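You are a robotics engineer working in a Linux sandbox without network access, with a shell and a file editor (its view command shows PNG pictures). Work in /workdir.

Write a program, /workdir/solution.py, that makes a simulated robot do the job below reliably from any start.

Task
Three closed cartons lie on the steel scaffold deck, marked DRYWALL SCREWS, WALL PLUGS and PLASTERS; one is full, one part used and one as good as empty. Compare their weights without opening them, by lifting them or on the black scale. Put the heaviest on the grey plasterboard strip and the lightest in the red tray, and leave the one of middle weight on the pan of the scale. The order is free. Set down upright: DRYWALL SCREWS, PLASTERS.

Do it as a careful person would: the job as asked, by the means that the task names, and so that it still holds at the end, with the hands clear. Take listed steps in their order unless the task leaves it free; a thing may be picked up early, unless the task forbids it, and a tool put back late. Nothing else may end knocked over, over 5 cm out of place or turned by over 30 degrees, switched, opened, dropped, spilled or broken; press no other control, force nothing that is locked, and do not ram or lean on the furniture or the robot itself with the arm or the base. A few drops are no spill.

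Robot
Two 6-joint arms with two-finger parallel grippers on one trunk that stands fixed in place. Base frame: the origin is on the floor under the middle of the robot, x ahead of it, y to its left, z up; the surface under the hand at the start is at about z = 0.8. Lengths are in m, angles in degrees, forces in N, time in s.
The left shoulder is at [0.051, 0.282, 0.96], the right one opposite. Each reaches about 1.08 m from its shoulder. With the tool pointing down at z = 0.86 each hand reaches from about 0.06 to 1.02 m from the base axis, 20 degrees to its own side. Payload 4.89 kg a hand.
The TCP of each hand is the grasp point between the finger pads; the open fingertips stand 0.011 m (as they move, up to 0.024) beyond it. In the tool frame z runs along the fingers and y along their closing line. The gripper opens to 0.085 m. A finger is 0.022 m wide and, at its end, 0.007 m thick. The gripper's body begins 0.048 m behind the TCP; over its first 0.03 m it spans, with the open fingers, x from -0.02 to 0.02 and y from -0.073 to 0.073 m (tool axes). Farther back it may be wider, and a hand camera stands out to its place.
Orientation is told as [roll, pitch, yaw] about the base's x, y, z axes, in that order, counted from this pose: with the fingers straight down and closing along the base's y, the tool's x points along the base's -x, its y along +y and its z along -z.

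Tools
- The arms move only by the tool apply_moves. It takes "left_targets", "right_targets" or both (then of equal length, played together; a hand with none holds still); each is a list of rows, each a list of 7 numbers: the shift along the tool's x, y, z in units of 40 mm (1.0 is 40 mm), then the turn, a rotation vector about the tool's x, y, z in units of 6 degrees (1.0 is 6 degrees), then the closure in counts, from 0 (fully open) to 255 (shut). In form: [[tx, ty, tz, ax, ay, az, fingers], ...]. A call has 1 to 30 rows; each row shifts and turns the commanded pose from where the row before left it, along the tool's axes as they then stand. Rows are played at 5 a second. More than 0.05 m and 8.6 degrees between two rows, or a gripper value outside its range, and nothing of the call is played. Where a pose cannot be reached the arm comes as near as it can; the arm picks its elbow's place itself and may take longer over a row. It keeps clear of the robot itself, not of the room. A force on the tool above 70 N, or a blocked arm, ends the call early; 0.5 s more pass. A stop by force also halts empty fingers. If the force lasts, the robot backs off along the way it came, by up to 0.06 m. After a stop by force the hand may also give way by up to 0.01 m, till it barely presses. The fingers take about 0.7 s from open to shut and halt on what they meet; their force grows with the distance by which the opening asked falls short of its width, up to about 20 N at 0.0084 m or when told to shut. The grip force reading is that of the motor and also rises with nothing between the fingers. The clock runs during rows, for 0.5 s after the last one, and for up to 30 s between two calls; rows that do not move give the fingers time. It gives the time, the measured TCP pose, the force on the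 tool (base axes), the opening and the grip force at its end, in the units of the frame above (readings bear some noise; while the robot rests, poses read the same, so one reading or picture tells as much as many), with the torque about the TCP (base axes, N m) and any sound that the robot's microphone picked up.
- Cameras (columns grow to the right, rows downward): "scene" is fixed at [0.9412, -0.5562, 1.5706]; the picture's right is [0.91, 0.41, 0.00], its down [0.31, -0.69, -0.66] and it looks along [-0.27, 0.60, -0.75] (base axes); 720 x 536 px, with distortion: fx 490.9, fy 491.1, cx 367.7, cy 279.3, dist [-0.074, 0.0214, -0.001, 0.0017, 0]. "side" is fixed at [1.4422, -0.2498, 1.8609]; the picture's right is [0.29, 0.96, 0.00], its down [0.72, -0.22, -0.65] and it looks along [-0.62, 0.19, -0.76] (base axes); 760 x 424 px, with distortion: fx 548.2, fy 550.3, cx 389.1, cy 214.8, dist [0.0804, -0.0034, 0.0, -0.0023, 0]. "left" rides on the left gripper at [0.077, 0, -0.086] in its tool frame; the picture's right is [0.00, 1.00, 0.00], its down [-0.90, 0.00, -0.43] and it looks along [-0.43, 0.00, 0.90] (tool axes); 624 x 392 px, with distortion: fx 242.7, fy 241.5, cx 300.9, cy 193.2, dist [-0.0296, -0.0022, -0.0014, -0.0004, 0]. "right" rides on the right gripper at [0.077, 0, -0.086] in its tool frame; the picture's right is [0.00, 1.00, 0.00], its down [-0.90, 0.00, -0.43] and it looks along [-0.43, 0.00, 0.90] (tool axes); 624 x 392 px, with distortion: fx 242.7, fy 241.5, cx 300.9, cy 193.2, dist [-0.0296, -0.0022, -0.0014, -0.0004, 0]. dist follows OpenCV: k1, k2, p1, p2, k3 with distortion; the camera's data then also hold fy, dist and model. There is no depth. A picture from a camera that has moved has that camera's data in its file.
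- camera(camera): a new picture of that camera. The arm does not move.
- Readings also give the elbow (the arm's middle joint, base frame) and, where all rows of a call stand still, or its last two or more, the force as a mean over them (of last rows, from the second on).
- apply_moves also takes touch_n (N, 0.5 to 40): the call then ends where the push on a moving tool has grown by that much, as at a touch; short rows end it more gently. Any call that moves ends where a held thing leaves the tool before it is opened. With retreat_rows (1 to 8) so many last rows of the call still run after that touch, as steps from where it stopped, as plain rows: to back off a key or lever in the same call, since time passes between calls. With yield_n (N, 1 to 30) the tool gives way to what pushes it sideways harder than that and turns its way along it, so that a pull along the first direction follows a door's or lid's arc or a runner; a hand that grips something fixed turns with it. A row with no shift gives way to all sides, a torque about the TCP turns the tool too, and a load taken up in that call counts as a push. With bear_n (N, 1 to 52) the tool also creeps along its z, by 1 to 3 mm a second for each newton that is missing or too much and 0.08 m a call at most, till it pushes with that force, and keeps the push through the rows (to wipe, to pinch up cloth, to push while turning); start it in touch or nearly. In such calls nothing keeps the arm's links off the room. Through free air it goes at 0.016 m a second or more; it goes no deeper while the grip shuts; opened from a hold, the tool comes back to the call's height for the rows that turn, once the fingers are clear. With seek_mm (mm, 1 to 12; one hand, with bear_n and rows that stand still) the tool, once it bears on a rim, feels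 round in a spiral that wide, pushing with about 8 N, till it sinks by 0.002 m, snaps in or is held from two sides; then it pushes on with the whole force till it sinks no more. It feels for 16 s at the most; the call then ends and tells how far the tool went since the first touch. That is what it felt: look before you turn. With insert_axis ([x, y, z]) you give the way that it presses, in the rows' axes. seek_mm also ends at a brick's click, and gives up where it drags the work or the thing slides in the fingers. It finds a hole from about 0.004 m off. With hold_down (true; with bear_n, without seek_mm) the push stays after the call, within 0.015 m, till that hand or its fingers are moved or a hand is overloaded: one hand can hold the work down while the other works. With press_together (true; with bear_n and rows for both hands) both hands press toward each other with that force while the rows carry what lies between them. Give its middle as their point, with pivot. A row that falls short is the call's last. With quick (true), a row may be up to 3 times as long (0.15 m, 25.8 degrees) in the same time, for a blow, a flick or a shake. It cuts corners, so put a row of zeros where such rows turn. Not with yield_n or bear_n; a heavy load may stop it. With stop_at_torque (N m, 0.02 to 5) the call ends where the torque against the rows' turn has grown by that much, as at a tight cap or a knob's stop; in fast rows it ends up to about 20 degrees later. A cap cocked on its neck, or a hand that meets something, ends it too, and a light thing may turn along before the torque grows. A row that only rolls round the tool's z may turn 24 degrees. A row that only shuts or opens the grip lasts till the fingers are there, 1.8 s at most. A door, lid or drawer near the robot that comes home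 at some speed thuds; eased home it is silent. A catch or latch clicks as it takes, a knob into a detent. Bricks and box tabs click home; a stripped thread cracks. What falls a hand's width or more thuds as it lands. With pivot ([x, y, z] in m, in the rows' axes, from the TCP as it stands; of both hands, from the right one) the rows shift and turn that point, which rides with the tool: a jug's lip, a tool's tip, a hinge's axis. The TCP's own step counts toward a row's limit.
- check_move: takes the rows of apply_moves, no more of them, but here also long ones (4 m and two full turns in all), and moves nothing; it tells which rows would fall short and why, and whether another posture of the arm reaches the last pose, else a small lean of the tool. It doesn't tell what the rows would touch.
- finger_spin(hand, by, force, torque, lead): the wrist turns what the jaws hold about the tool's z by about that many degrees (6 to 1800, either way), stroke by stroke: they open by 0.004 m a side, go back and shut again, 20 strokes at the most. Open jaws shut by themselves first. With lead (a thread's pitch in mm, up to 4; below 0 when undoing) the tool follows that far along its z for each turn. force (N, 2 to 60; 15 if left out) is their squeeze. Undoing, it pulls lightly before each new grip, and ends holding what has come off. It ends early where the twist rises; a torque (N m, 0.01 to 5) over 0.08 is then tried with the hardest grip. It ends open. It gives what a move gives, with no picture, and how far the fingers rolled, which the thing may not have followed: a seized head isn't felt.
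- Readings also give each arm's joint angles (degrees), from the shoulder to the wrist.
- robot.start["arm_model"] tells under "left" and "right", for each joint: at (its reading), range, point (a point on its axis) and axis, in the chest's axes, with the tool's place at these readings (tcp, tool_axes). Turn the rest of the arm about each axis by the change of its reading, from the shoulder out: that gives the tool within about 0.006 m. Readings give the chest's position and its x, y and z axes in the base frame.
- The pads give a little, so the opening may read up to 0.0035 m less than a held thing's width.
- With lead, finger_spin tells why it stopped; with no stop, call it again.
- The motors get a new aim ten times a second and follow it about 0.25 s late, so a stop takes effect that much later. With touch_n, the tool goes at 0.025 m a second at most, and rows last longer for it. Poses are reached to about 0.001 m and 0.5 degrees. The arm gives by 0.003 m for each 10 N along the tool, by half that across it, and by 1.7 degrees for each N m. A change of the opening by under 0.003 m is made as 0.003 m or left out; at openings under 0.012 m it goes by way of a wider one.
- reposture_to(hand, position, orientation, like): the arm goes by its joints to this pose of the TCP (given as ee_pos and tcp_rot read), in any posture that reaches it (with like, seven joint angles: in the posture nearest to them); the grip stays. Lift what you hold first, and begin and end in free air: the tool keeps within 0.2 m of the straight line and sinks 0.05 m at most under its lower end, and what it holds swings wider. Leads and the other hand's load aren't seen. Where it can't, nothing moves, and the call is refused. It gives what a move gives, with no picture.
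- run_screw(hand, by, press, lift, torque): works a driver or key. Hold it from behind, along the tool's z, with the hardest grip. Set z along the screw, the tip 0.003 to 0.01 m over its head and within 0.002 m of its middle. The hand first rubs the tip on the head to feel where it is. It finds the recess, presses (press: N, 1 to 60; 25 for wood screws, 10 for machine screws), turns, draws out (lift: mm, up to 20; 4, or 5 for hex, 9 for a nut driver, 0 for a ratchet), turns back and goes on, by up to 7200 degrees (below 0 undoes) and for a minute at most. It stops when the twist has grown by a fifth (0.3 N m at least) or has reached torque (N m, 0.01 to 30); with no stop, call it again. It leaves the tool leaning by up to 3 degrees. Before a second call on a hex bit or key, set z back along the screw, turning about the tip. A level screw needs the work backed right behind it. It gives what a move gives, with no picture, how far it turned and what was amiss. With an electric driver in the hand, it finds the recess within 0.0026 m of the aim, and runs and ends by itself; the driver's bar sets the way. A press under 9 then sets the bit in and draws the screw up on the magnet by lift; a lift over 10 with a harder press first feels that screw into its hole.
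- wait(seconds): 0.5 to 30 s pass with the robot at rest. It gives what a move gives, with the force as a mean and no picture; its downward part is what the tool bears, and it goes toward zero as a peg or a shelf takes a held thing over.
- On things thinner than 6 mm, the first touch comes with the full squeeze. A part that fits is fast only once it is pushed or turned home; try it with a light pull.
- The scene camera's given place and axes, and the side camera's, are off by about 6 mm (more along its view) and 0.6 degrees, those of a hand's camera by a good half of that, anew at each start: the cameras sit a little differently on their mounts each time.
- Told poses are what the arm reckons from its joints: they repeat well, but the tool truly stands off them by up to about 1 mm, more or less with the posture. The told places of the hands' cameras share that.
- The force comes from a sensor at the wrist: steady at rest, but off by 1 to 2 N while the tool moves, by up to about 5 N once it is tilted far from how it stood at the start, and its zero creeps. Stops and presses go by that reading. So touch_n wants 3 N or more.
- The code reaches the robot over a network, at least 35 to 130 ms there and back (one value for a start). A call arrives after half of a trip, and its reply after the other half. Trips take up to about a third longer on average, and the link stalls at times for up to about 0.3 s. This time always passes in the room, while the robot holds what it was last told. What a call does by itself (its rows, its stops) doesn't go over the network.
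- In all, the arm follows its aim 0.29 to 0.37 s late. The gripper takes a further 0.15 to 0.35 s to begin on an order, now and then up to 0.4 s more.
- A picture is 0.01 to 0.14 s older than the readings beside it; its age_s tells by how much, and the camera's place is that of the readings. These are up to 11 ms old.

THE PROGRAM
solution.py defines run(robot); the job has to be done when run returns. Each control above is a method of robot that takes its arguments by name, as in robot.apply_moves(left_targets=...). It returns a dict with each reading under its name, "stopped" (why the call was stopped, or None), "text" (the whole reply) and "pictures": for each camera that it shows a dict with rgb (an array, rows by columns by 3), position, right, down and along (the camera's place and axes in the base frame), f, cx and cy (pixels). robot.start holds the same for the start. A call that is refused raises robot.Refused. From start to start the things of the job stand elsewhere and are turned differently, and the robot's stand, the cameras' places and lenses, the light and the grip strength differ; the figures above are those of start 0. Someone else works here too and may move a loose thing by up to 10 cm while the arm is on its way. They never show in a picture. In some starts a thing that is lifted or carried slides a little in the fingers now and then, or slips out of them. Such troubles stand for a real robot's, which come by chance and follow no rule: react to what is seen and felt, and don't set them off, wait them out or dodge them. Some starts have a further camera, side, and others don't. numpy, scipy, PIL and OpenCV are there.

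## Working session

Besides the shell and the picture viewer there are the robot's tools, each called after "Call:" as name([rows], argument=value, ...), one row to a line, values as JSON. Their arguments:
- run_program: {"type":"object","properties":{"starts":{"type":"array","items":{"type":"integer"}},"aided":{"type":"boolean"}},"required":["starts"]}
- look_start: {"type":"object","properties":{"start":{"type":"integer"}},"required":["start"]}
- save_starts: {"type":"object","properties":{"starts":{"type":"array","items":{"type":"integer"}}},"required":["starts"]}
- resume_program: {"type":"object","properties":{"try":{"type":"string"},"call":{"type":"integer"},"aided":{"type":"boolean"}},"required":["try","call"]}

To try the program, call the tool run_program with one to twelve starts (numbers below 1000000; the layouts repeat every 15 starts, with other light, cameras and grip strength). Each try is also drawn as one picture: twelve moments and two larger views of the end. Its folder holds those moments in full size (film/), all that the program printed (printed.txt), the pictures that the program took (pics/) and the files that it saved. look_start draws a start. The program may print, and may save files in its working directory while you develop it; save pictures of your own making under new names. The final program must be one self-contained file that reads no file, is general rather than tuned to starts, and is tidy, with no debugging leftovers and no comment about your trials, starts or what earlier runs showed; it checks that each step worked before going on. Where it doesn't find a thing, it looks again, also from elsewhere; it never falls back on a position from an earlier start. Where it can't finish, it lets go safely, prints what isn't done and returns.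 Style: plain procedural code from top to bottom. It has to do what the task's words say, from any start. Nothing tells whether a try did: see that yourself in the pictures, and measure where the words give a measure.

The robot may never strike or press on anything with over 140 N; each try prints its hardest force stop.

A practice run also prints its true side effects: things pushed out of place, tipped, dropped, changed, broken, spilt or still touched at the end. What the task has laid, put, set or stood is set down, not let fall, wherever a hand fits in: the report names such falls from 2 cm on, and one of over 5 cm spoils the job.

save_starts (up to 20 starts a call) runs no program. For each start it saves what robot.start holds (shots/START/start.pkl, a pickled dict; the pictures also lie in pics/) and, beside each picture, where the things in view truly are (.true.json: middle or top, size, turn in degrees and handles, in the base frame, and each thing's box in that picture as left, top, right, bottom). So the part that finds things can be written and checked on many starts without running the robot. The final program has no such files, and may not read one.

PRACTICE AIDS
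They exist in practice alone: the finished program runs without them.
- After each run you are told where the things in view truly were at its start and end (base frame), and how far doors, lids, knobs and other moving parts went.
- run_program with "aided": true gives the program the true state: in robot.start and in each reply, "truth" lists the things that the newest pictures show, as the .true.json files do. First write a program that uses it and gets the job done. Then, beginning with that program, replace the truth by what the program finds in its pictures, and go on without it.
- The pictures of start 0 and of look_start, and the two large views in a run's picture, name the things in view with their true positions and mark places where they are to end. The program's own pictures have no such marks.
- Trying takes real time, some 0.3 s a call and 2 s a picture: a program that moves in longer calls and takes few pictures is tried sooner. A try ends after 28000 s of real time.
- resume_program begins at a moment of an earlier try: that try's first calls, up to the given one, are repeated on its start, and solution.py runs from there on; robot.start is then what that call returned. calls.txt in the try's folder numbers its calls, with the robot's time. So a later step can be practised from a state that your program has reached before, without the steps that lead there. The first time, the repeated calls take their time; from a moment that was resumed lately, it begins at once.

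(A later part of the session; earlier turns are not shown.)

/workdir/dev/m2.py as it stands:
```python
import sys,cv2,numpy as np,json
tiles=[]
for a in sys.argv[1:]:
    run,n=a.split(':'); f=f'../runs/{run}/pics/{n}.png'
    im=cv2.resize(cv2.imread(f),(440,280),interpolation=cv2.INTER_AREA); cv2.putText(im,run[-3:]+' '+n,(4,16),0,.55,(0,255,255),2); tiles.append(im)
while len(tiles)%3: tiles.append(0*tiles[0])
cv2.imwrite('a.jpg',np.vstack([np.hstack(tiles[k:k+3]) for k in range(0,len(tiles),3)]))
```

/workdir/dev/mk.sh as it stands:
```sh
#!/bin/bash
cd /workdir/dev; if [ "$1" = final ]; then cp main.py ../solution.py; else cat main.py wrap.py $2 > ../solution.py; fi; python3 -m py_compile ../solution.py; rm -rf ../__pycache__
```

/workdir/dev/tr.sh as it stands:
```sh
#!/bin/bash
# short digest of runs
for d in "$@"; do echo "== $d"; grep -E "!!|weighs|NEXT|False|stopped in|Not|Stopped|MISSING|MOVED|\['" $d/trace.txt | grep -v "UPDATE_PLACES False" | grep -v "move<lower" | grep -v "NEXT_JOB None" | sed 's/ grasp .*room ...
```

View /workdir/runs/022_start161/film.png

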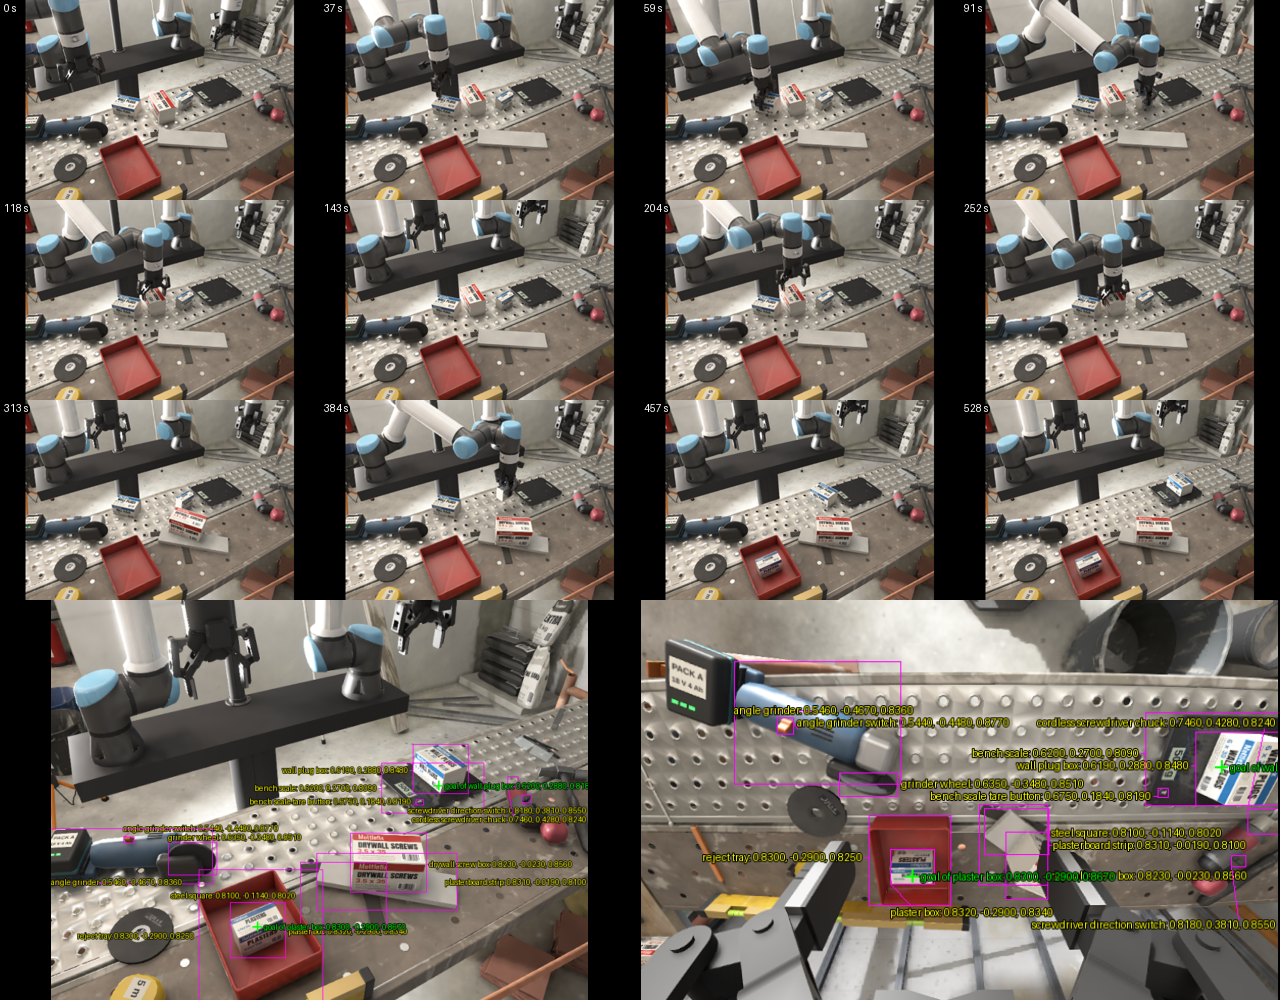

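```bash
cd /workdir/dev; python3 m2.py 022_start161:010_scene 022_start161:094_scene 022_start161:129_scene 022_start161:162_scene 022_start161:249_scene 022_start161:286_scene 022_start155:158_scene 022_start155:196_scene 022_start155:228_scene 022_start151:010_scene 022_start151:140_scene 022_start151:242_scene; for r in 151 155 161; do echo == $r; awk '{printf "%s:%s%s ", $1, $2, substr($4,1,1)}' ../runs/022_start$r/calls.txt | fold -w 4000; echo; done | cut -c1-3000
```

```text
== 151
1:2.3a 2:2.4c 3:4.4a 4:4.5c 5:6.7a 6:6.8c 7:9.0a 8:9.1c 9:9.1c 10:9.2c 11:29.7a 12:32.6a 13:32.6c 14:34.7a 15:34.7c 16:36.8a 17:42.2a 18:43.5w 19:44.8a 20:46.5a 21:47.8w 22:49.0a 23:50.9a 24:52.6a 25:53.9w 26:55.8a 27:58.4a 28:59.7a 29:61.7a 30:61.8c 31:63.8a 32:66.0a 33:66.1c 34:68.9a 35:68.9c 36:71.0a 37:75.7a 38:77.0w 39:78.3a 40:79.9a 41:81.3w 42:83.7a 43:85.0a 44:86.4w 45:87.7a 46:89.5a 47:90.8a 48:92.0a 49:94.1a 50:94.1c 51:96.6a 52:96.6c 53:99.5a 54:99.5c 55:101.6a 56:106.3a 57:107.6w 58:108.9a 59:110.5a 60:111.9w 61:113.7a 62:115.4a 63:116.7w 64:118.6a 65:121.3a 66:122.5a 67:124.6a 68:124.6c 69:126.8a 70:129.3a 71:129.3c 72:132.1a 73:132.1c 74:134.0a 75:137.8a 76:139.2w 77:140.4a 78:142.1a 79:143.4w 80:144.7a 81:146.5a 82:148.2a 83:149.5w 84:151.3a 85:154.2a 86:155.4a 87:157.5a 88:157.5c 89:159.8a 90:161.7a 91:161.8c 92:164.0a 93:164.0c 94:166.0a 95:171.4a 96:172.8w 97:174.8a 98:176.5a 99:177.8w 100:179.7a 101:181.5a 102:183.2a 103:184.5w 104:186.6a 105:188.2a 106:189.4a 107:191.5a 108:194.2a 109:194.2c 110:197.1a 111:197.1c 112:199.4a 113:199.4c 114:201.7a 115:201.7c 116:201.8c 117:201.8c 118:229.3a 119:232.2a 120:232.2c 121:234.6a 122:234.6c 123:236.6a 124:242.1a 125:243.4w 126:245.4a 127:247.7a 128:249.1w 129:250.4a 130:252.2a 131:253.9a 132:255.2w 133:257.4a 134:260.4a 135:260.4c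 136:260.5c 137:260.6c 138:263.8a 139:265.4a 140:266.8a 141:268.1a 142:270.1a 143:270.2c 144:272.2a 145:276.2a 146:280.3a 147:280.4c 148:282.8a 149:282.9c 150:284.6a 151:290.0a 152:291.4w 153:292.6a 154:294.3a 155:295.6w 156:296.9a 157:298.7a 158:300.4a 159:301.7w 160:303.5a 161:306.4a 162:307.9a 163:311.1a 164:311.2c 165:311.2c 166:311.3c 167:314.5a 168:317.2a 169:318.5a 170:320.5a 171:320.6c 172:322.8a 173:325.1a 174:329.1a 175:329.1c 176:331.9a 177:331.9c 178:333.9a 179:338.9a 180:340.3w 181:341.5a 182:343.2a 183:344.5w 184:346.4a 185:348.0a 186:349.4w 187:351.1a 188:354.2a 189:356.0a 190:359.5a 191:359.5c 192:359.6c 193:359.6c 194:364.7a 195:366.5a 196:367.8a 197:369.1a 198:371.1a 199:371.2c 200:373.2a 201:375.5a 202:375.5c 203:378.4a 204:378.4c 205:380.7a 206:380.8c 207:383.0a 208:383.1c 209:383.1c 210:383.2c 
== 155
1:2.5a 2:2.6c 3:4.8a 4:4.9c 5:7.2a 6:7.2c 7:9.5a 8:9.6c 9:9.7c 10:9.8c 11:28.8a 12:32.0a 13:32.1c 14:34.8a 15:34.8c 16:36.7a 17:41.7a 18:43.1w 19:45.0a 20:46.6a 21:48.0w 22:49.8a 23:51.5a 24:52.8w 25:54.7a 26:57.5a 27:58.7a 28:60.8a 29:60.9c 30:62.9a 31:65.8a 32:65.8c 33:68.6a 34:68.7c 35:70.6a 36:76.1a 37:77.5w 38:78.7a 39:80.4a 40:81.7w 41:82.8a 42:84.6a 43:86.3a 44:87.7w 45:89.5a 46:92.0a 47:93.3a 48:95.3a 49:95.4c 50:97.6a 51:101.1a 52:101.1c 53:103.1a 54:103.2c 55:105.1a 56:110.5a 57:111.9w 58:113.4a 59:115.0a 60:116.4w 61:117.6a 62:119.5a 63:121.2a 64:122.5w 65:124.2a 66:126.9a 67:128.1a 68:130.2a 69:130.2c 70:133.0a 71:134.4a 72:134.5c 73:136.7a 74:136.7c 75:138.4a 76:143.9a 77:145.2w 78:146.5a 79:148.2a 80:149.5w 81:150.6a 82:153.1a 83:153.9a 84:155.2w 85:156.4a 86:157.7a 87:158.9a 88:161.0a 89:161.0c 90:163.6a 91:163.7c 92:165.7a 93:165.8c 94:167.6a 95:173.1a 96:174.5w 97:175.7a 98:177.4a 99:178.8w 100:179.8a 101:181.7a 102:183.3a 103:184.7w 104:186.8a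 105:190.2a 106:190.3c 107:190.4c 108:190.4c 109:193.6a 110:196.1a 111:197.3a 112:199.4a 113:199.4c 114:201.5a 115:204.3a 116:204.4c 117:207.6a 118:207.7c 119:209.6a 120:214.7a 121:216.0w 122:217.3a 123:218.9a 124:220.4w 125:222.2a 126:223.9a 127:225.2w 128:227.0a 129:230.1a 130:232.0a 131:235.2a 132:235.3c 133:235.4c 134:235.4c 135:240.4a 136:243.3a 137:244.6a 138:246.7a 139:246.7c 140:248.9a 141:251.9a 142:256.2a 143:256.2c 144:258.9a 145:259.0c 146:261.1a 147:266.6a 148:267.9w 149:269.8a 150:271.5a 151:272.8w 152:274.1a 153:275.9a 154:277.6a 155:279.0w 156:280.6a 157:281.6a 158:283.7a 159:287.1a 160:287.2c 161:290.1a 162:290.1c 163:292.4a 164:292.5c 165:294.8a 166:294.8c 167:294.9c 168:294.9c 169:313.6a 170:317.0a 171:317.1c 172:319.8a 173:319.9c 174:322.0a 175:327.5a 176:328.8w 177:330.7a 178:332.4a 179:333.7w 180:335.0a 181:336.8a 182:338.5a 183:339.8w 184:341.8a 185:344.7a 186:345.9a 187:348.0a 188:350.7a 189:350.7c 190:353.6a 191:353.6c 192:355.9a 193:356.0c 194:358.3a 195:358.3c 196:358.4c 197:358.4c 198:376.5a 199:379.1a 200:379.2c 201:381.8a 202:381.9c 203:383.7a 204:389.2a 205:390.6w 206:391.8a 207:393.5a 208:394.8w 209:396.1a 210:397.9a 211:399.6a 212:401.0w 213:402.9a 214:406.8a 215:406.9c 216:406.9c 217:407.0c 218:410.2a 219:412.7a 220:414.0a 221:416.0a 222:416.1c 223:417.8a 224:420.5a 225:420.5c 226:423.4a 227:423.4c 228:425.7a 229:425.8c 230:428.1a 231:428.1c 232:428.2c 233:428.2c 
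== 161
1:2.3a 2:2.4c 3:4.5a 4:4.6c 5:7.0a 6:7.0c 7:9.4a 8:9.5c 9:9.6c 10:9.7c 11:30.3a 12:33.0a 13:33.1c 14:36.7a 15:36.8c 16:39.8a 17:39.9c 18:42.0a 19:47.5a 20:48.9w 21:50.2a 22:51.9a 23:53.3w 24:54.4a 25:56.4a 26:58.1a 27:59.5w 28:61.4a 29:64.2a 30:65.5a 31:67.7a 32:67.8c 33:70.1a 34:74.8a 35:74.9c 36:77.7a 37:77.8c 38:79.8a 39:85.1a 40:86.6w 41:88.0a 42:89.7a 43:91.1w 44:93.0a 45:94.7a 46:96.1w 47:98.0a 48:100.3a 49:101.7a 50:103.8a 51:103.9c 52:105.9a 53:109.2a 54:109.3c 55:112.2a 56:112.3c 57:114.3a 58:118.2a 59:119.6w 60:121.2a 61:122.9a 62:124.3w 63:125.4a 64:127.0a 65:128.4w 66:129.7a 67:131.8a 68:134.6a 69:134.7c 70:137.6a 71:137.7c 72:140.0a 73:140.1c 74:142.5a 75:142.5c 76:142.7c 77:142.8c 78:169.1a 79:171.8a 80:171.9c 81:174.1a 82:174.2c 83:176.2a 84:181.8a 85:183.1w 86:184.4a 87:186.2a 88:187.6w 89:188.9a 90:191.0a 91:192.7a 92:194.1w 93:195.8a 94:198.6a 95:199.9a 96:202.0a 97:203.6a 98:206.5a 99:206.5c 100:209.5a 101:209.6c 102:211.9a 103:212.0c 104:214.3a 105:214.4c 106:214.5c 107:214.6c 108:239.6a 109:242.1a 110:242.2c 111:244.3a 112:244.4c 113:246.7a 114:252.2a 115:253.6w 116:254.9a 117:256.6a 118:258.0w 119:259.3a 120:261.2a 121:262.9a 122:264.3w 123:266.6a 124:269.8a 125:271.1a 126:273.2a 127:276.2a 128:276.3c 129:279.2a 130:279.3c 131:281.6a 132:281.7c 133:284.0a 134:284.1c 135:284.2c 136:284.3c 137:312.9a 138:316.1a 139:316.1c 140:318.7a 141:318.8c 142:321.1a 143:326.7a 144:328.1w 145:329.4a 146:331.1a 147:332.5w 148:333.6a 149:335.5a 150:337.2a 151:338.6w 152:340.4a 153:342.5a 154:342.6c 155:342.7c 156:342.8c 157:346.4a 158:349.1a 159:350.5a 160:352.6a 161:352.7c 162:355.0a 163:360.1a 164:360.2c 165:363.7a 166:363.8c 167:366.0a 168:371.1a 169:372.5w 170:374.0a 171:375.7a 172:377.1w 173:379.0a 174:380.8a 175:382.1w 176:384.1a 177:387.0a 178:388.9a 179:392.2a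 180:392.3c 181:392.4c 182:392.5c 183:397.6a 184:400.6a 185:402.1a 186:404.3a 187:404.3c 188:406.4a 189:410.1a 190:414.5a 191:414.6c 192:417.1a 193:417.2c 194:419.1a 195:424.6a 196:426.0w 197:427.3a 198:429.1a 199:430.4w 200:431.8a 201:433.7a 202:435.4a 203:436.8w 204:438.8a 205:442.6a 206:443.9a 207:446.0a 208:448.5a 209:448.6c 210:451.5a 211:451.6c 212:454.0a 213:454.1c 214:456.4a 215:456.5c 216:456.6c 217:456.7c 218:474.8a 219:477.3a 220:477.4c 221:480.0a 222:480.1c 223:482.0a 224:487.5a 225:488.9w 226:490.2a 227:491.9a 228:493.3w 229:494.6a 230:496.5a 231:498.2a 232:499.6w 233:501.8a 234:504.7a 235:504.8c 236:504.9c 237:505.0c 238:508.2a 239:511.1a 240:512.5a 241:514.6a 242:514.7c 243:516.6a 244:519.1a 245:519.2c 246:522.2a 247:522.3c 248:524.6a 249:524.7c 250:527.0a 251:527.3c 252:527.4c 253:527.5c 
```

View /workdir/dev/a.jpg

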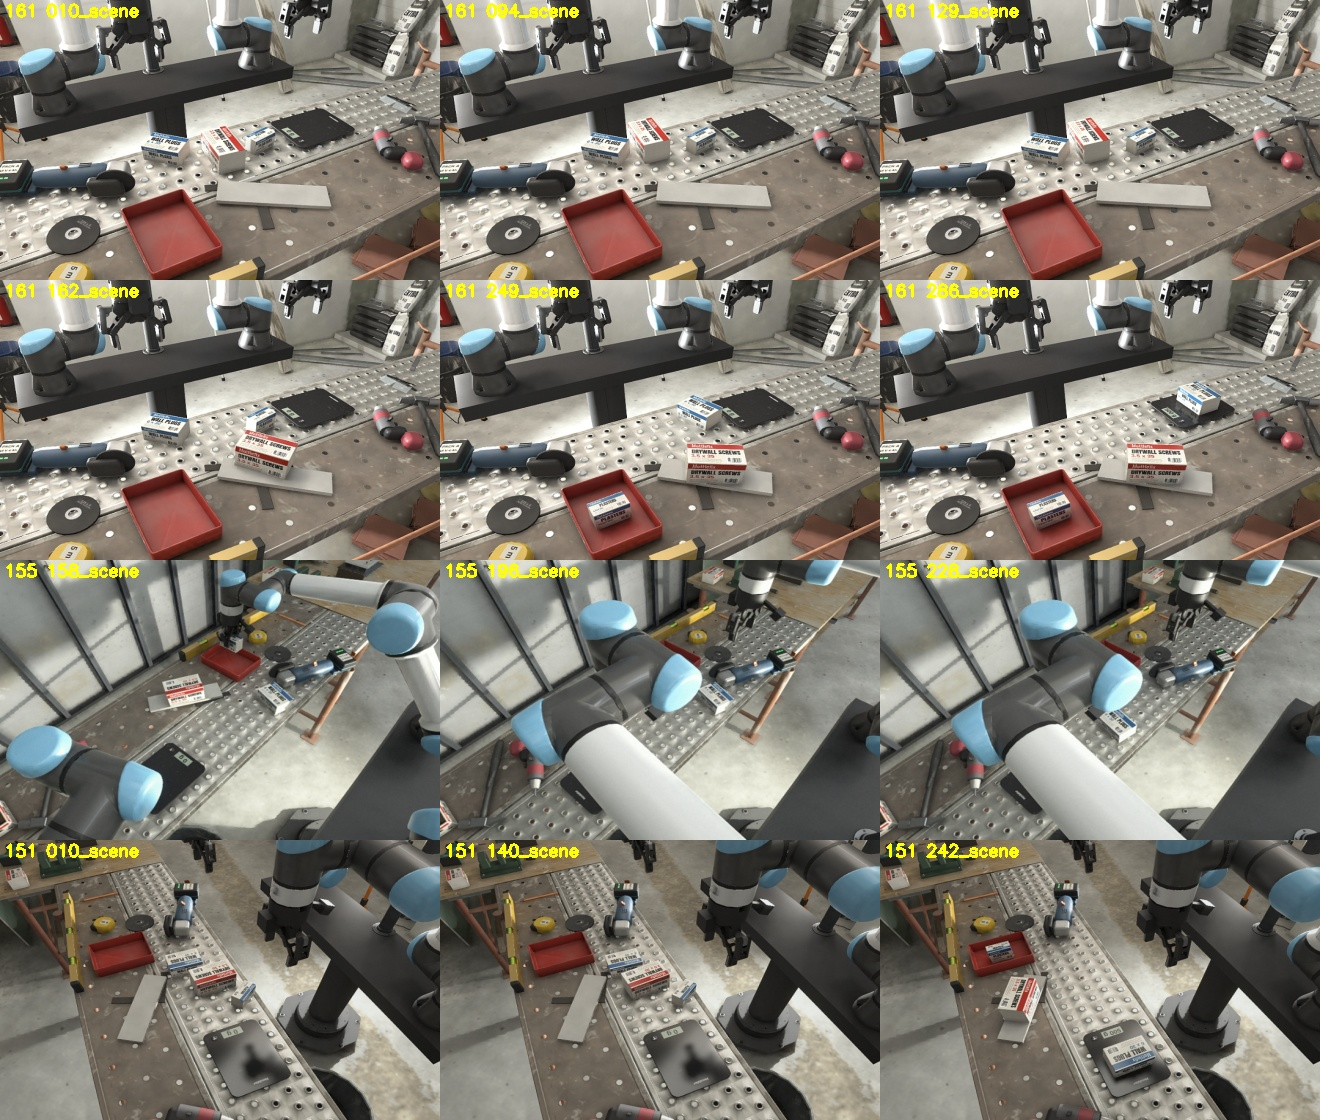

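```bash
cd /workdir/dev; ./mk.sh dev
```

```text
(no output)
```

Call:
run_program(starts=[151,155,161], aided=true)

```text
start 151: the program ran to its end; ended at 426 s after 213 calls; force stops 0; side effects: none; picture: runs/023_start151/film.png
truly, at the start (base frame, m): drywall screw box middle [0.64, 0.02, 0.84], turned 0.0 degrees; plasterboard strip middle [0.873, 0.028, 0.81], turned -122.0 degrees; plaster box middle [0.58, 0.119, 0.83], turned 35.0 degrees; reject tray middle [0.88, -0.24, 0.825], turned 0.0 degrees; wall plug box middle [0.696, -0.095, 0.83], turned -3.0 degrees; bench scale pan top [0.67, 0.338, 0.818], turned 0.0 degrees; grinder wheel middle [0.685, -0.298, 0.851], turned to -0.0 degrees (shut 0.0, open 360.0); angle grinder switch middle [0.594, -0.398, 0.877], turned to -0.0 degrees (shut 0.0, open 60.0); angle grinder middle [0.596, -0.417, 0.836], turned 67.0 degrees; bench scale middle [0.67, 0.32, 0.809], turned 0.0 degrees; bench scale tare button middle [0.725, 0.234, 0.819], slid to -0.0 (shut 0.0, open 0.002); steel square middle [0.86, -0.064, 0.802], turned -22.0 degrees; grinding disc middle [0.772, -0.427, 0.803], turned 30.0 degrees; battery pack middle [0.536, -0.523, 0.845], turned 67.0 degrees; screwdriver direction switch middle [0.868, 0.431, 0.855], turned to -0.0 degrees (shut 0.0, open 60.0); cordless screwdriver chuck middle [0.796, 0.478, 0.824], turned to -0.0 degrees (shut 0.0, open 360.0)
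truly, at the end (base frame, m): drywall screw box middle [0.875, 0.029, 0.856], turned 59.0 degrees; plasterboard strip middle [0.873, 0.028, 0.81], turned -122.0 degrees; plaster box middle [0.881, -0.241, 0.834], turned 1.0 degrees; reject tray middle [0.88, -0.24, 0.825], turned 0.0 degrees; wall plug box middle [0.672, 0.337, 0.848], turned 0.0 degrees; bench scale pan top [0.67, 0.338, 0.818], turned 0.0 degrees; angle grinder switch middle [0.594, -0.398, 0.877], turned to -0.0 degrees (shut 0.0, open 60.0); grinder wheel middle [0.685, -0.298, 0.851], turned to -0.0 degrees (shut 0.0, open 360.0); angle grinder middle [0.596, -0.417, 0.836], turned 67.0 degrees; bench scale middle [0.67, 0.32, 0.809], turned 0.0 degrees; bench scale tare button middle [0.725, 0.234, 0.819], slid to -0.0 (shut 0.0, open 0.002); battery pack middle [0.536, -0.523, 0.845], turned 67.0 degrees
truly, parts that move: grinder wheel turns from 0 (shut) to 360 (open) degrees: -0 at the start, -0 to -0 on the way, -0 at the end; angle grinder switch turns from 0 (shut) to 60 (open) degrees: -0 at the start, -0 to -0 on the way, -0 at the end; bench scale tare button slides from 0 (shut) to 2 (open) mm: -0 at the start, -0 to -0 on the way, -0 at the end; screwdriver direction switch turns from 0 (shut) to 60 (open) degrees: -0 at the start, -0 to -0 on the way, -0 at the end; cordless screwdriver chuck turns from 0 (shut) to 360 (open) degrees: -0 at the start, -0 to -0 on the way, -0 at the end; cordless screwdriver run button slides from 0 (shut) to 4 (open) mm: -0 at the start, -0 to -0 on the way, -0 at the end; pack A catch turns from 0 (shut) to 28 (open) degrees: -0 at the start, -0 to -0 on the way, -0 at the end

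start 155: the program ran to its end; ended at 319 s after 176 calls; force stops 0; side effects: none; picture: runs/023_start155/film.png
truly, at the start (base frame, m): drywall screw box middle [0.558, 0.021, 0.84], turned 58.0 degrees; plasterboard strip middle [0.823, 0.028, 0.81], turned -122.0 degrees; plaster box middle [0.645, 0.146, 0.83], turned -175.0 degrees; reject tray middle [0.83, -0.24, 0.825], turned 0.0 degrees; wall plug box middle [0.562, -0.17, 0.83], turned 163.0 degrees; bench scale pan top [0.62, 0.338, 0.818], turned 0.0 degrees; screwdriver direction switch middle [0.818, 0.431, 0.855], turned to -0.0 degrees (shut 0.0, open 60.0); cordless screwdriver chuck middle [0.746, 0.478, 0.824], turned to -0.0 degrees (shut 0.0, open 360.0); bench scale middle [0.62, 0.32, 0.809], turned 0.0 degrees; cordless screwdriver run button middle [0.825, 0.457, 0.824], slid to -0.0 (shut 0.0, open 0.004); cordless screwdriver middle [0.844, 0.443, 0.824], turned 144.0 degrees; angle grinder switch middle [0.544, -0.398, 0.877], turned to -0.0 degrees (shut 0.0, open 60.0); bench scale tare button middle [0.675, 0.234, 0.819], slid to -0.0 (shut 0.0, open 0.002); grinder wheel middle [0.635, -0.298, 0.851], turned to -0.0 degrees (shut 0.0, open 360.0); angle grinder middle [0.546, -0.417, 0.836], turned 67.0 degrees; hammer middle [0.865, 0.56, 0.815], turned 138.0 degrees
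truly, at the end (base frame, m): drywall screw box middle [0.823, 0.026, 0.856], turned 60.0 degrees; plasterboard strip middle [0.823, 0.028, 0.81], turned -122.0 degrees; plaster box middle [0.832, -0.241, 0.834], turned -180.0 degrees; reject tray middle [0.83, -0.24, 0.825], turned 0.0 degrees; wall plug box middle [0.623, 0.335, 0.848], turned -179.0 degrees; bench scale pan top [0.62, 0.338, 0.818], turned 0.0 degrees; grinder wheel middle [0.635, -0.298, 0.851], turned to -0.0 degrees (shut 0.0, open 360.0); angle grinder switch middle [0.544, -0.398, 0.877], turned to -0.0 degrees (shut 0.0, open 60.0); bench scale tare button middle [0.675, 0.234, 0.819], slid to -0.0 (shut 0.0, open 0.002); angle grinder middle [0.546, -0.417, 0.836], turned 67.0 degrees; bench scale middle [0.62, 0.32, 0.809], turned 0.0 degrees; grinding disc middle [0.722, -0.427, 0.803], turned 30.0 degrees; battery pack middle [0.486, -0.523, 0.845], turned 67.0 degrees; screwdriver direction switch middle [0.818, 0.431, 0.855], turned to -0.0 degrees (shut 0.0, open 60.0)
truly, parts that move: screwdriver direction switch turns from 0 (shut) to 60 (open) degrees: -0 at the start, -0 to -0 on the way, -0 at the end; cordless screwdriver chuck turns from 0 (shut) to 360 (open) degrees: -0 at the start, -0 to -0 on the way, -0 at the end; cordless screwdriver run button slides from 0 (shut) to 4 (open) mm: -0 at the start, -0 to -0 on the way, -0 at the end; angle grinder switch turns from 0 (shut) to 60 (open) degrees: -0 at the start, -0 to -0 on the way, -0 at the end; bench scale tare button slides from 0 (shut) to 2 (open) mm: -0 at the start, -0 to -0 on the way, -0 at the end; grinder wheel turns from 0 (shut) to 360 (open) degrees: -0 at the start, -0 to -0 on the way, -0 at the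 end; pack A catch turns from 0 (shut) to 28 (open) degrees: -0 at the start, -0 to -0 on the way, -0 at the end

start 161: the program ran to its end; ended at 434 s after 211 calls; force stops 0; side effects: none; picture: runs/023_start161/film.png
truly, at the start (base frame, m): drywall screw box middle [0.624, -0.051, 0.84], turned -6.0 degrees; plasterboard strip middle [0.823, -0.022, 0.81], turned -122.0 degrees; plaster box middle [0.626, 0.07, 0.83], turned 102.0 degrees; reject tray middle [0.83, -0.29, 0.825], turned 0.0 degrees; wall plug box middle [0.537, -0.182, 0.83], turned 43.0 degrees; bench scale pan top [0.62, 0.288, 0.818], turned 0.0 degrees; grinder wheel middle [0.635, -0.348, 0.851], turned to -0.0 degrees (shut 0.0, open 360.0); angle grinder switch middle [0.544, -0.448, 0.877], turned to -0.0 degrees (shut 0.0, open 60.0); angle grinder middle [0.546, -0.467, 0.836], turned 67.0 degrees; bench scale tare button middle [0.675, 0.184, 0.819], slid to -0.0 (shut 0.0, open 0.002); bench scale middle [0.62, 0.27, 0.809], turned 0.0 degrees; grinding disc middle [0.722, -0.477, 0.803], turned 30.0 degrees; screwdriver direction switch middle [0.818, 0.381, 0.855], turned to -0.0 degrees (shut 0.0, open 60.0); battery pack middle [0.486, -0.573, 0.845], turned 67.0 degrees; cordless screwdriver chuck middle [0.746, 0.428, 0.824], turned to -0.0 degrees (shut 0.0, open 360.0); cordless screwdriver run button middle [0.825, 0.407, 0.824], slid to -0.0 (shut 0.0, open 0.004)
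truly, at the end (base frame, m): drywall screw box middle [0.822, -0.022, 0.856], turned 60.0 degrees; plasterboard strip middle [0.823, -0.022, 0.81], turned -122.0 degrees; plaster box middle [0.832, -0.292, 0.834], turned 91.0 degrees; reject tray middle [0.83, -0.29, 0.825], turned 0.0 degrees; wall plug box middle [0.618, 0.288, 0.848], turned 0.0 degrees; bench scale pan top [0.62, 0.288, 0.818], turned 0.0 degrees; grinder wheel middle [0.635, -0.348, 0.851], turned to -0.0 degrees (shut 0.0, open 360.0); bench scale middle [0.62, 0.27, 0.809], turned 0.0 degrees; bench scale tare button middle [0.675, 0.184, 0.819], slid to -0.0 (shut 0.0, open 0.002); angle grinder switch middle [0.544, -0.448, 0.877], turned to -0.0 degrees (shut 0.0, open 60.0); angle grinder middle [0.546, -0.467, 0.836], turned 67.0 degrees; screwdriver direction switch middle [0.818, 0.381, 0.855], turned to -0.0 degrees (shut 0.0, open 60.0); cordless screwdriver chuck middle [0.746, 0.428, 0.824], turned to -0.0 degrees (shut 0.0, open 360.0); steel square middle [0.81, -0.114, 0.802], turned -22.0 degrees
truly, parts that move: grinder wheel turns from 0 (shut) to 360 (open) degrees: -0 at the start, -0 to -0 on the way, -0 at the end; angle grinder switch turns from 0 (shut) to 60 (open) degrees: -0 at the start, -0 to -0 on the way, -0 at the end; bench scale tare button slides from 0 (shut) to 2 (open) mm: -0 at the start, -0 to -0 on the way, -0 at the end; screwdriver direction switch turns from 0 (shut) to 60 (open) degrees: -0 at the start, -0 to -0 on the way, -0 at the end; cordless screwdriver chuck turns from 0 (shut) to 360 (open) degrees: -0 at the start, -0 to -0 on the way, -0 at the end; cordless screwdriver run button slides from 0 (shut) to 4 (open) mm: -0 at the start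, -0 to -0 on the way, -0 at the end; pack A catch turns from 0 (shut) to 28 (open) degrees: -0 at the start, -0 to -0 on the way, -0 at the end
```

```bash
cd /workdir/dev; ./mk.sh final; cmp main_v10.py ../solution.py && echo final restored; ./tr.sh ../runs/023_start151 ../runs/023_start155 ../runs/023_start161 | cut -c1-210
```

```text
final restored
== ../runs/023_start151
SCREWS right -> None goal [0.643 0.021 0.84 ] tool [ 0. -0. -0.] cost 0.30 room 0.0175 0.1s
LIFT_AND_WEIGH DRYWAL weighs 10.7 0.0s
PLASTERS right -> None goal [0.582 0.12  0.83 ] tool [ 0. -0. 35.] cost 1.18 room 0.0111 0.1s
LIFT_AND_WEIGH PLASTE weighs 0.5 0.0s
WALL PLUGS right -> None goal [ 0.696 -0.095  0.83 ] tool [ 0. -0. -4.] cost 1.68 room 0.0077 0.0s
LIFT_AND_WEIGH WALL P weighs 4.5 0.0s
SCREWS right -> strip goal [0.874 0.027 0.856] tool [  0. -15.  59.] cost 2.42 room 0.0171 0.7s
LIFT_AND_WEIGH DRYWAL weighs 10.6 0.0s
WALL PLUGS left -> scale goal [0.671 0.337 0.848] tool [ 0. -0.  0.] cost 2.28 room 0.0145 0.4s
LIFT_AND_WEIGH WALL P weighs 5.7 0.0s
PLASTERS right -> red tray goal [ 0.884 -0.241  0.835] tool [ 0. -0.  0.] cost 3.57 room 0.0158 0.2s
LIFT_AND_WEIGH PLASTE weighs 0.3 0.0s
  138 253.0 r move<travel<carry [0.5819, 0.1193, 0.8939] [-0.3, 0.1, 33.4] F [0.1, -0.7, -0.8] w 0.0367 0.1 held [-3. -2. 58.] tilt 0 stopped in row 5 (right hand): the held thing left the tool; the c
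SET_DOWN False 0.2s
LOWER False 0.0584 0.0s
PUT_BACK False 0.0s
PLASTERS right -> red tray goal [ 0.884 -0.241  0.835] tool [ 0. -0.  0.] cost 3.37 room 0.0158 0.1s
LIFT_AND_WEIGH PLASTE weighs 0.5 0.0s
  166 326.3 r move<travel<carry [0.6944, -0.0103, 0.8957] [-0.2, -0.1, 23.6] F [0.3, 0.3, -0.1] w 0.0363 0.0 held [17. 50. 60.] tilt 0 stopped in row 9 (right hand): the held thing left the tool; the 
SET_DOWN False 0.2s
LOWER False 0.0602 0.0s
PUT_BACK False 0.0s
PLASTERS right -> red tray goal [ 0.884 -0.241  0.835] tool [ 0. -0.  0.] cost 2.84 room 0.0158 0.2s
LIFT_AND_WEIGH PLASTE weighs 0.8 0.0s
== ../runs/023_start155
PLASTERS right -> None goal [0.646 0.145 0.83 ] tool [ 0. -0.  5.] cost 0.31 room 0.0158 0.1s
   !! moved PLASTERS [0.645, 0.146, 0.83] -175.0 -> [0.683, 0.113, 0.83] -177.0 0 apply_moves
LOOK_CLOSELY False PLASTE [-36.5  32.8   0. ] y1.8 t0/0 | DRYWAL [ 0.9 -0.7  0. ] y-0.0 t0/0 | WALL P [ 1.2 -0.9  0. ] y0.3 t0/0 0.2s
APPROACH False 11.7s
PLASTERS right -> None goal [0.684 0.111 0.83 ] tool [ 0. -0.  3.] cost 0.30 room 0.0158 0.1s
LIFT_AND_WEIGH PLASTE weighs 0.6 0.0s
WALL PLUGS right -> None goal [ 0.564 -0.171  0.83 ] tool [  0.  -0. -17.] cost 0.34 room 0.0145 0.1s
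LIFT_AND_WEIGH WALL P weighs 4.8 0.0s
SCREWS right -> None goal [0.558 0.02  0.84 ] tool [ 0. -0. 58.] cost 0.44 room 0.0345 0.0s
LIFT_AND_WEIGH DRYWAL weighs 11.4 0.0s
SCREWS right -> strip goal [0.823 0.027 0.856] tool [ 0. -0. 60.] cost 1.63 room 0.0345 0.7s
LIFT_AND_WEIGH DRYWAL weighs 11.0 0.0s
PLASTERS right -> red tray goal [ 0.834 -0.241  0.835] tool [ 0. -0.  0.] cost 3.02 room 0.0158 0.4s
LIFT_AND_WEIGH PLASTE weighs 0.4 0.0s
WALL PLUGS left -> scale goal [0.621 0.336 0.848] tool [ 0. -0.  1.] cost 2.60 room 0.0145 0.2s
LIFT_AND_WEIGH WALL P weighs 5.7 0.0s
== ../runs/023_start161
SCREWS right -> None goal [ 0.625 -0.052  0.84 ] tool [ 0. -0. -6.] cost 0.31 room 0.0195 0.1s
LIFT_AND_WEIGH DRYWAL weighs 11.0 0.0s
WALL PLUGS right -> None goal [ 0.536 -0.185  0.83 ] tool [ 0. -0. 44.] cost 0.41 room 0.0145 0.1s
LIFT_AND_WEIGH WALL P weighs 5.2 0.0s
PLASTERS right -> None goal [0.625 0.069 0.83 ] tool [  0.  -0. -77.] cost 0.49 room 0.0158 0.0s
LIFT_AND_WEIGH PLASTE weighs 0.7 0.0s
SCREWS right -> strip goal [ 0.823 -0.023  0.856] tool [ 0. -0. 60.] cost 1.30 room 0.0209 0.7s
LIFT_AND_WEIGH DRYWAL weighs 11.0 0.0s
PLASTERS right -> red tray goal [ 0.832 -0.292  0.835] tool [  0.  -0. -89.] cost 3.15 room 0.0158 0.3s
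LIFT_AND_WEIGH PLASTE weighs -0.0 0.0s
  110 215.3 r move<travel<carry [0.6668, -0.0527, 0.8946] [0.2, 0.3, -81.3] F [-0.3, 0.6, -0.4] w 0.0365 0.1 held [83. -9. 60.] tilt 0 stopped in row 7 (right hand): the held thing left the tool; the 
SET_DOWN False 0.2s
LOWER False 0.0591 0.0s
PUT_BACK False 0.0s
PLASTERS right -> red tray goal [ 0.832 -0.292  0.835] tool [  0.  -0. -89.] cost 3.02 room 0.0158 0.2s
LIFT_AND_WEIGH PLASTE weighs 0.4 0.0s
  138 288.4 r move<travel<carry [0.6619, -0.1558, 0.8941] [-0.1, -0.1, -83.5] F [-0.5, 0.8, -0.2] w 0.0372 0.1 held [ 1. -1. 59.] tilt 0 stopped in row 11 (right hand): the held thing left the tool; t
SET_DOWN False 0.2s
LOWER False 0.0586 0.0s
PUT_BACK False 0.0s
PLASTERS right -> red tray goal [ 0.832 -0.292  0.835] tool [  0.  -0. -89.] cost 2.51 room 0.0129 0.2s
LIFT_AND_WEIGH PLASTE weighs 0.4 0.0s
WALL PLUGS left -> scale goal [0.619 0.288 0.848] tool [ 0. -0.  0.] cost 2.64 room 0.0145 0.2s
LIFT_AND_WEIGH WALL P weighs 4.6 0.0s
```

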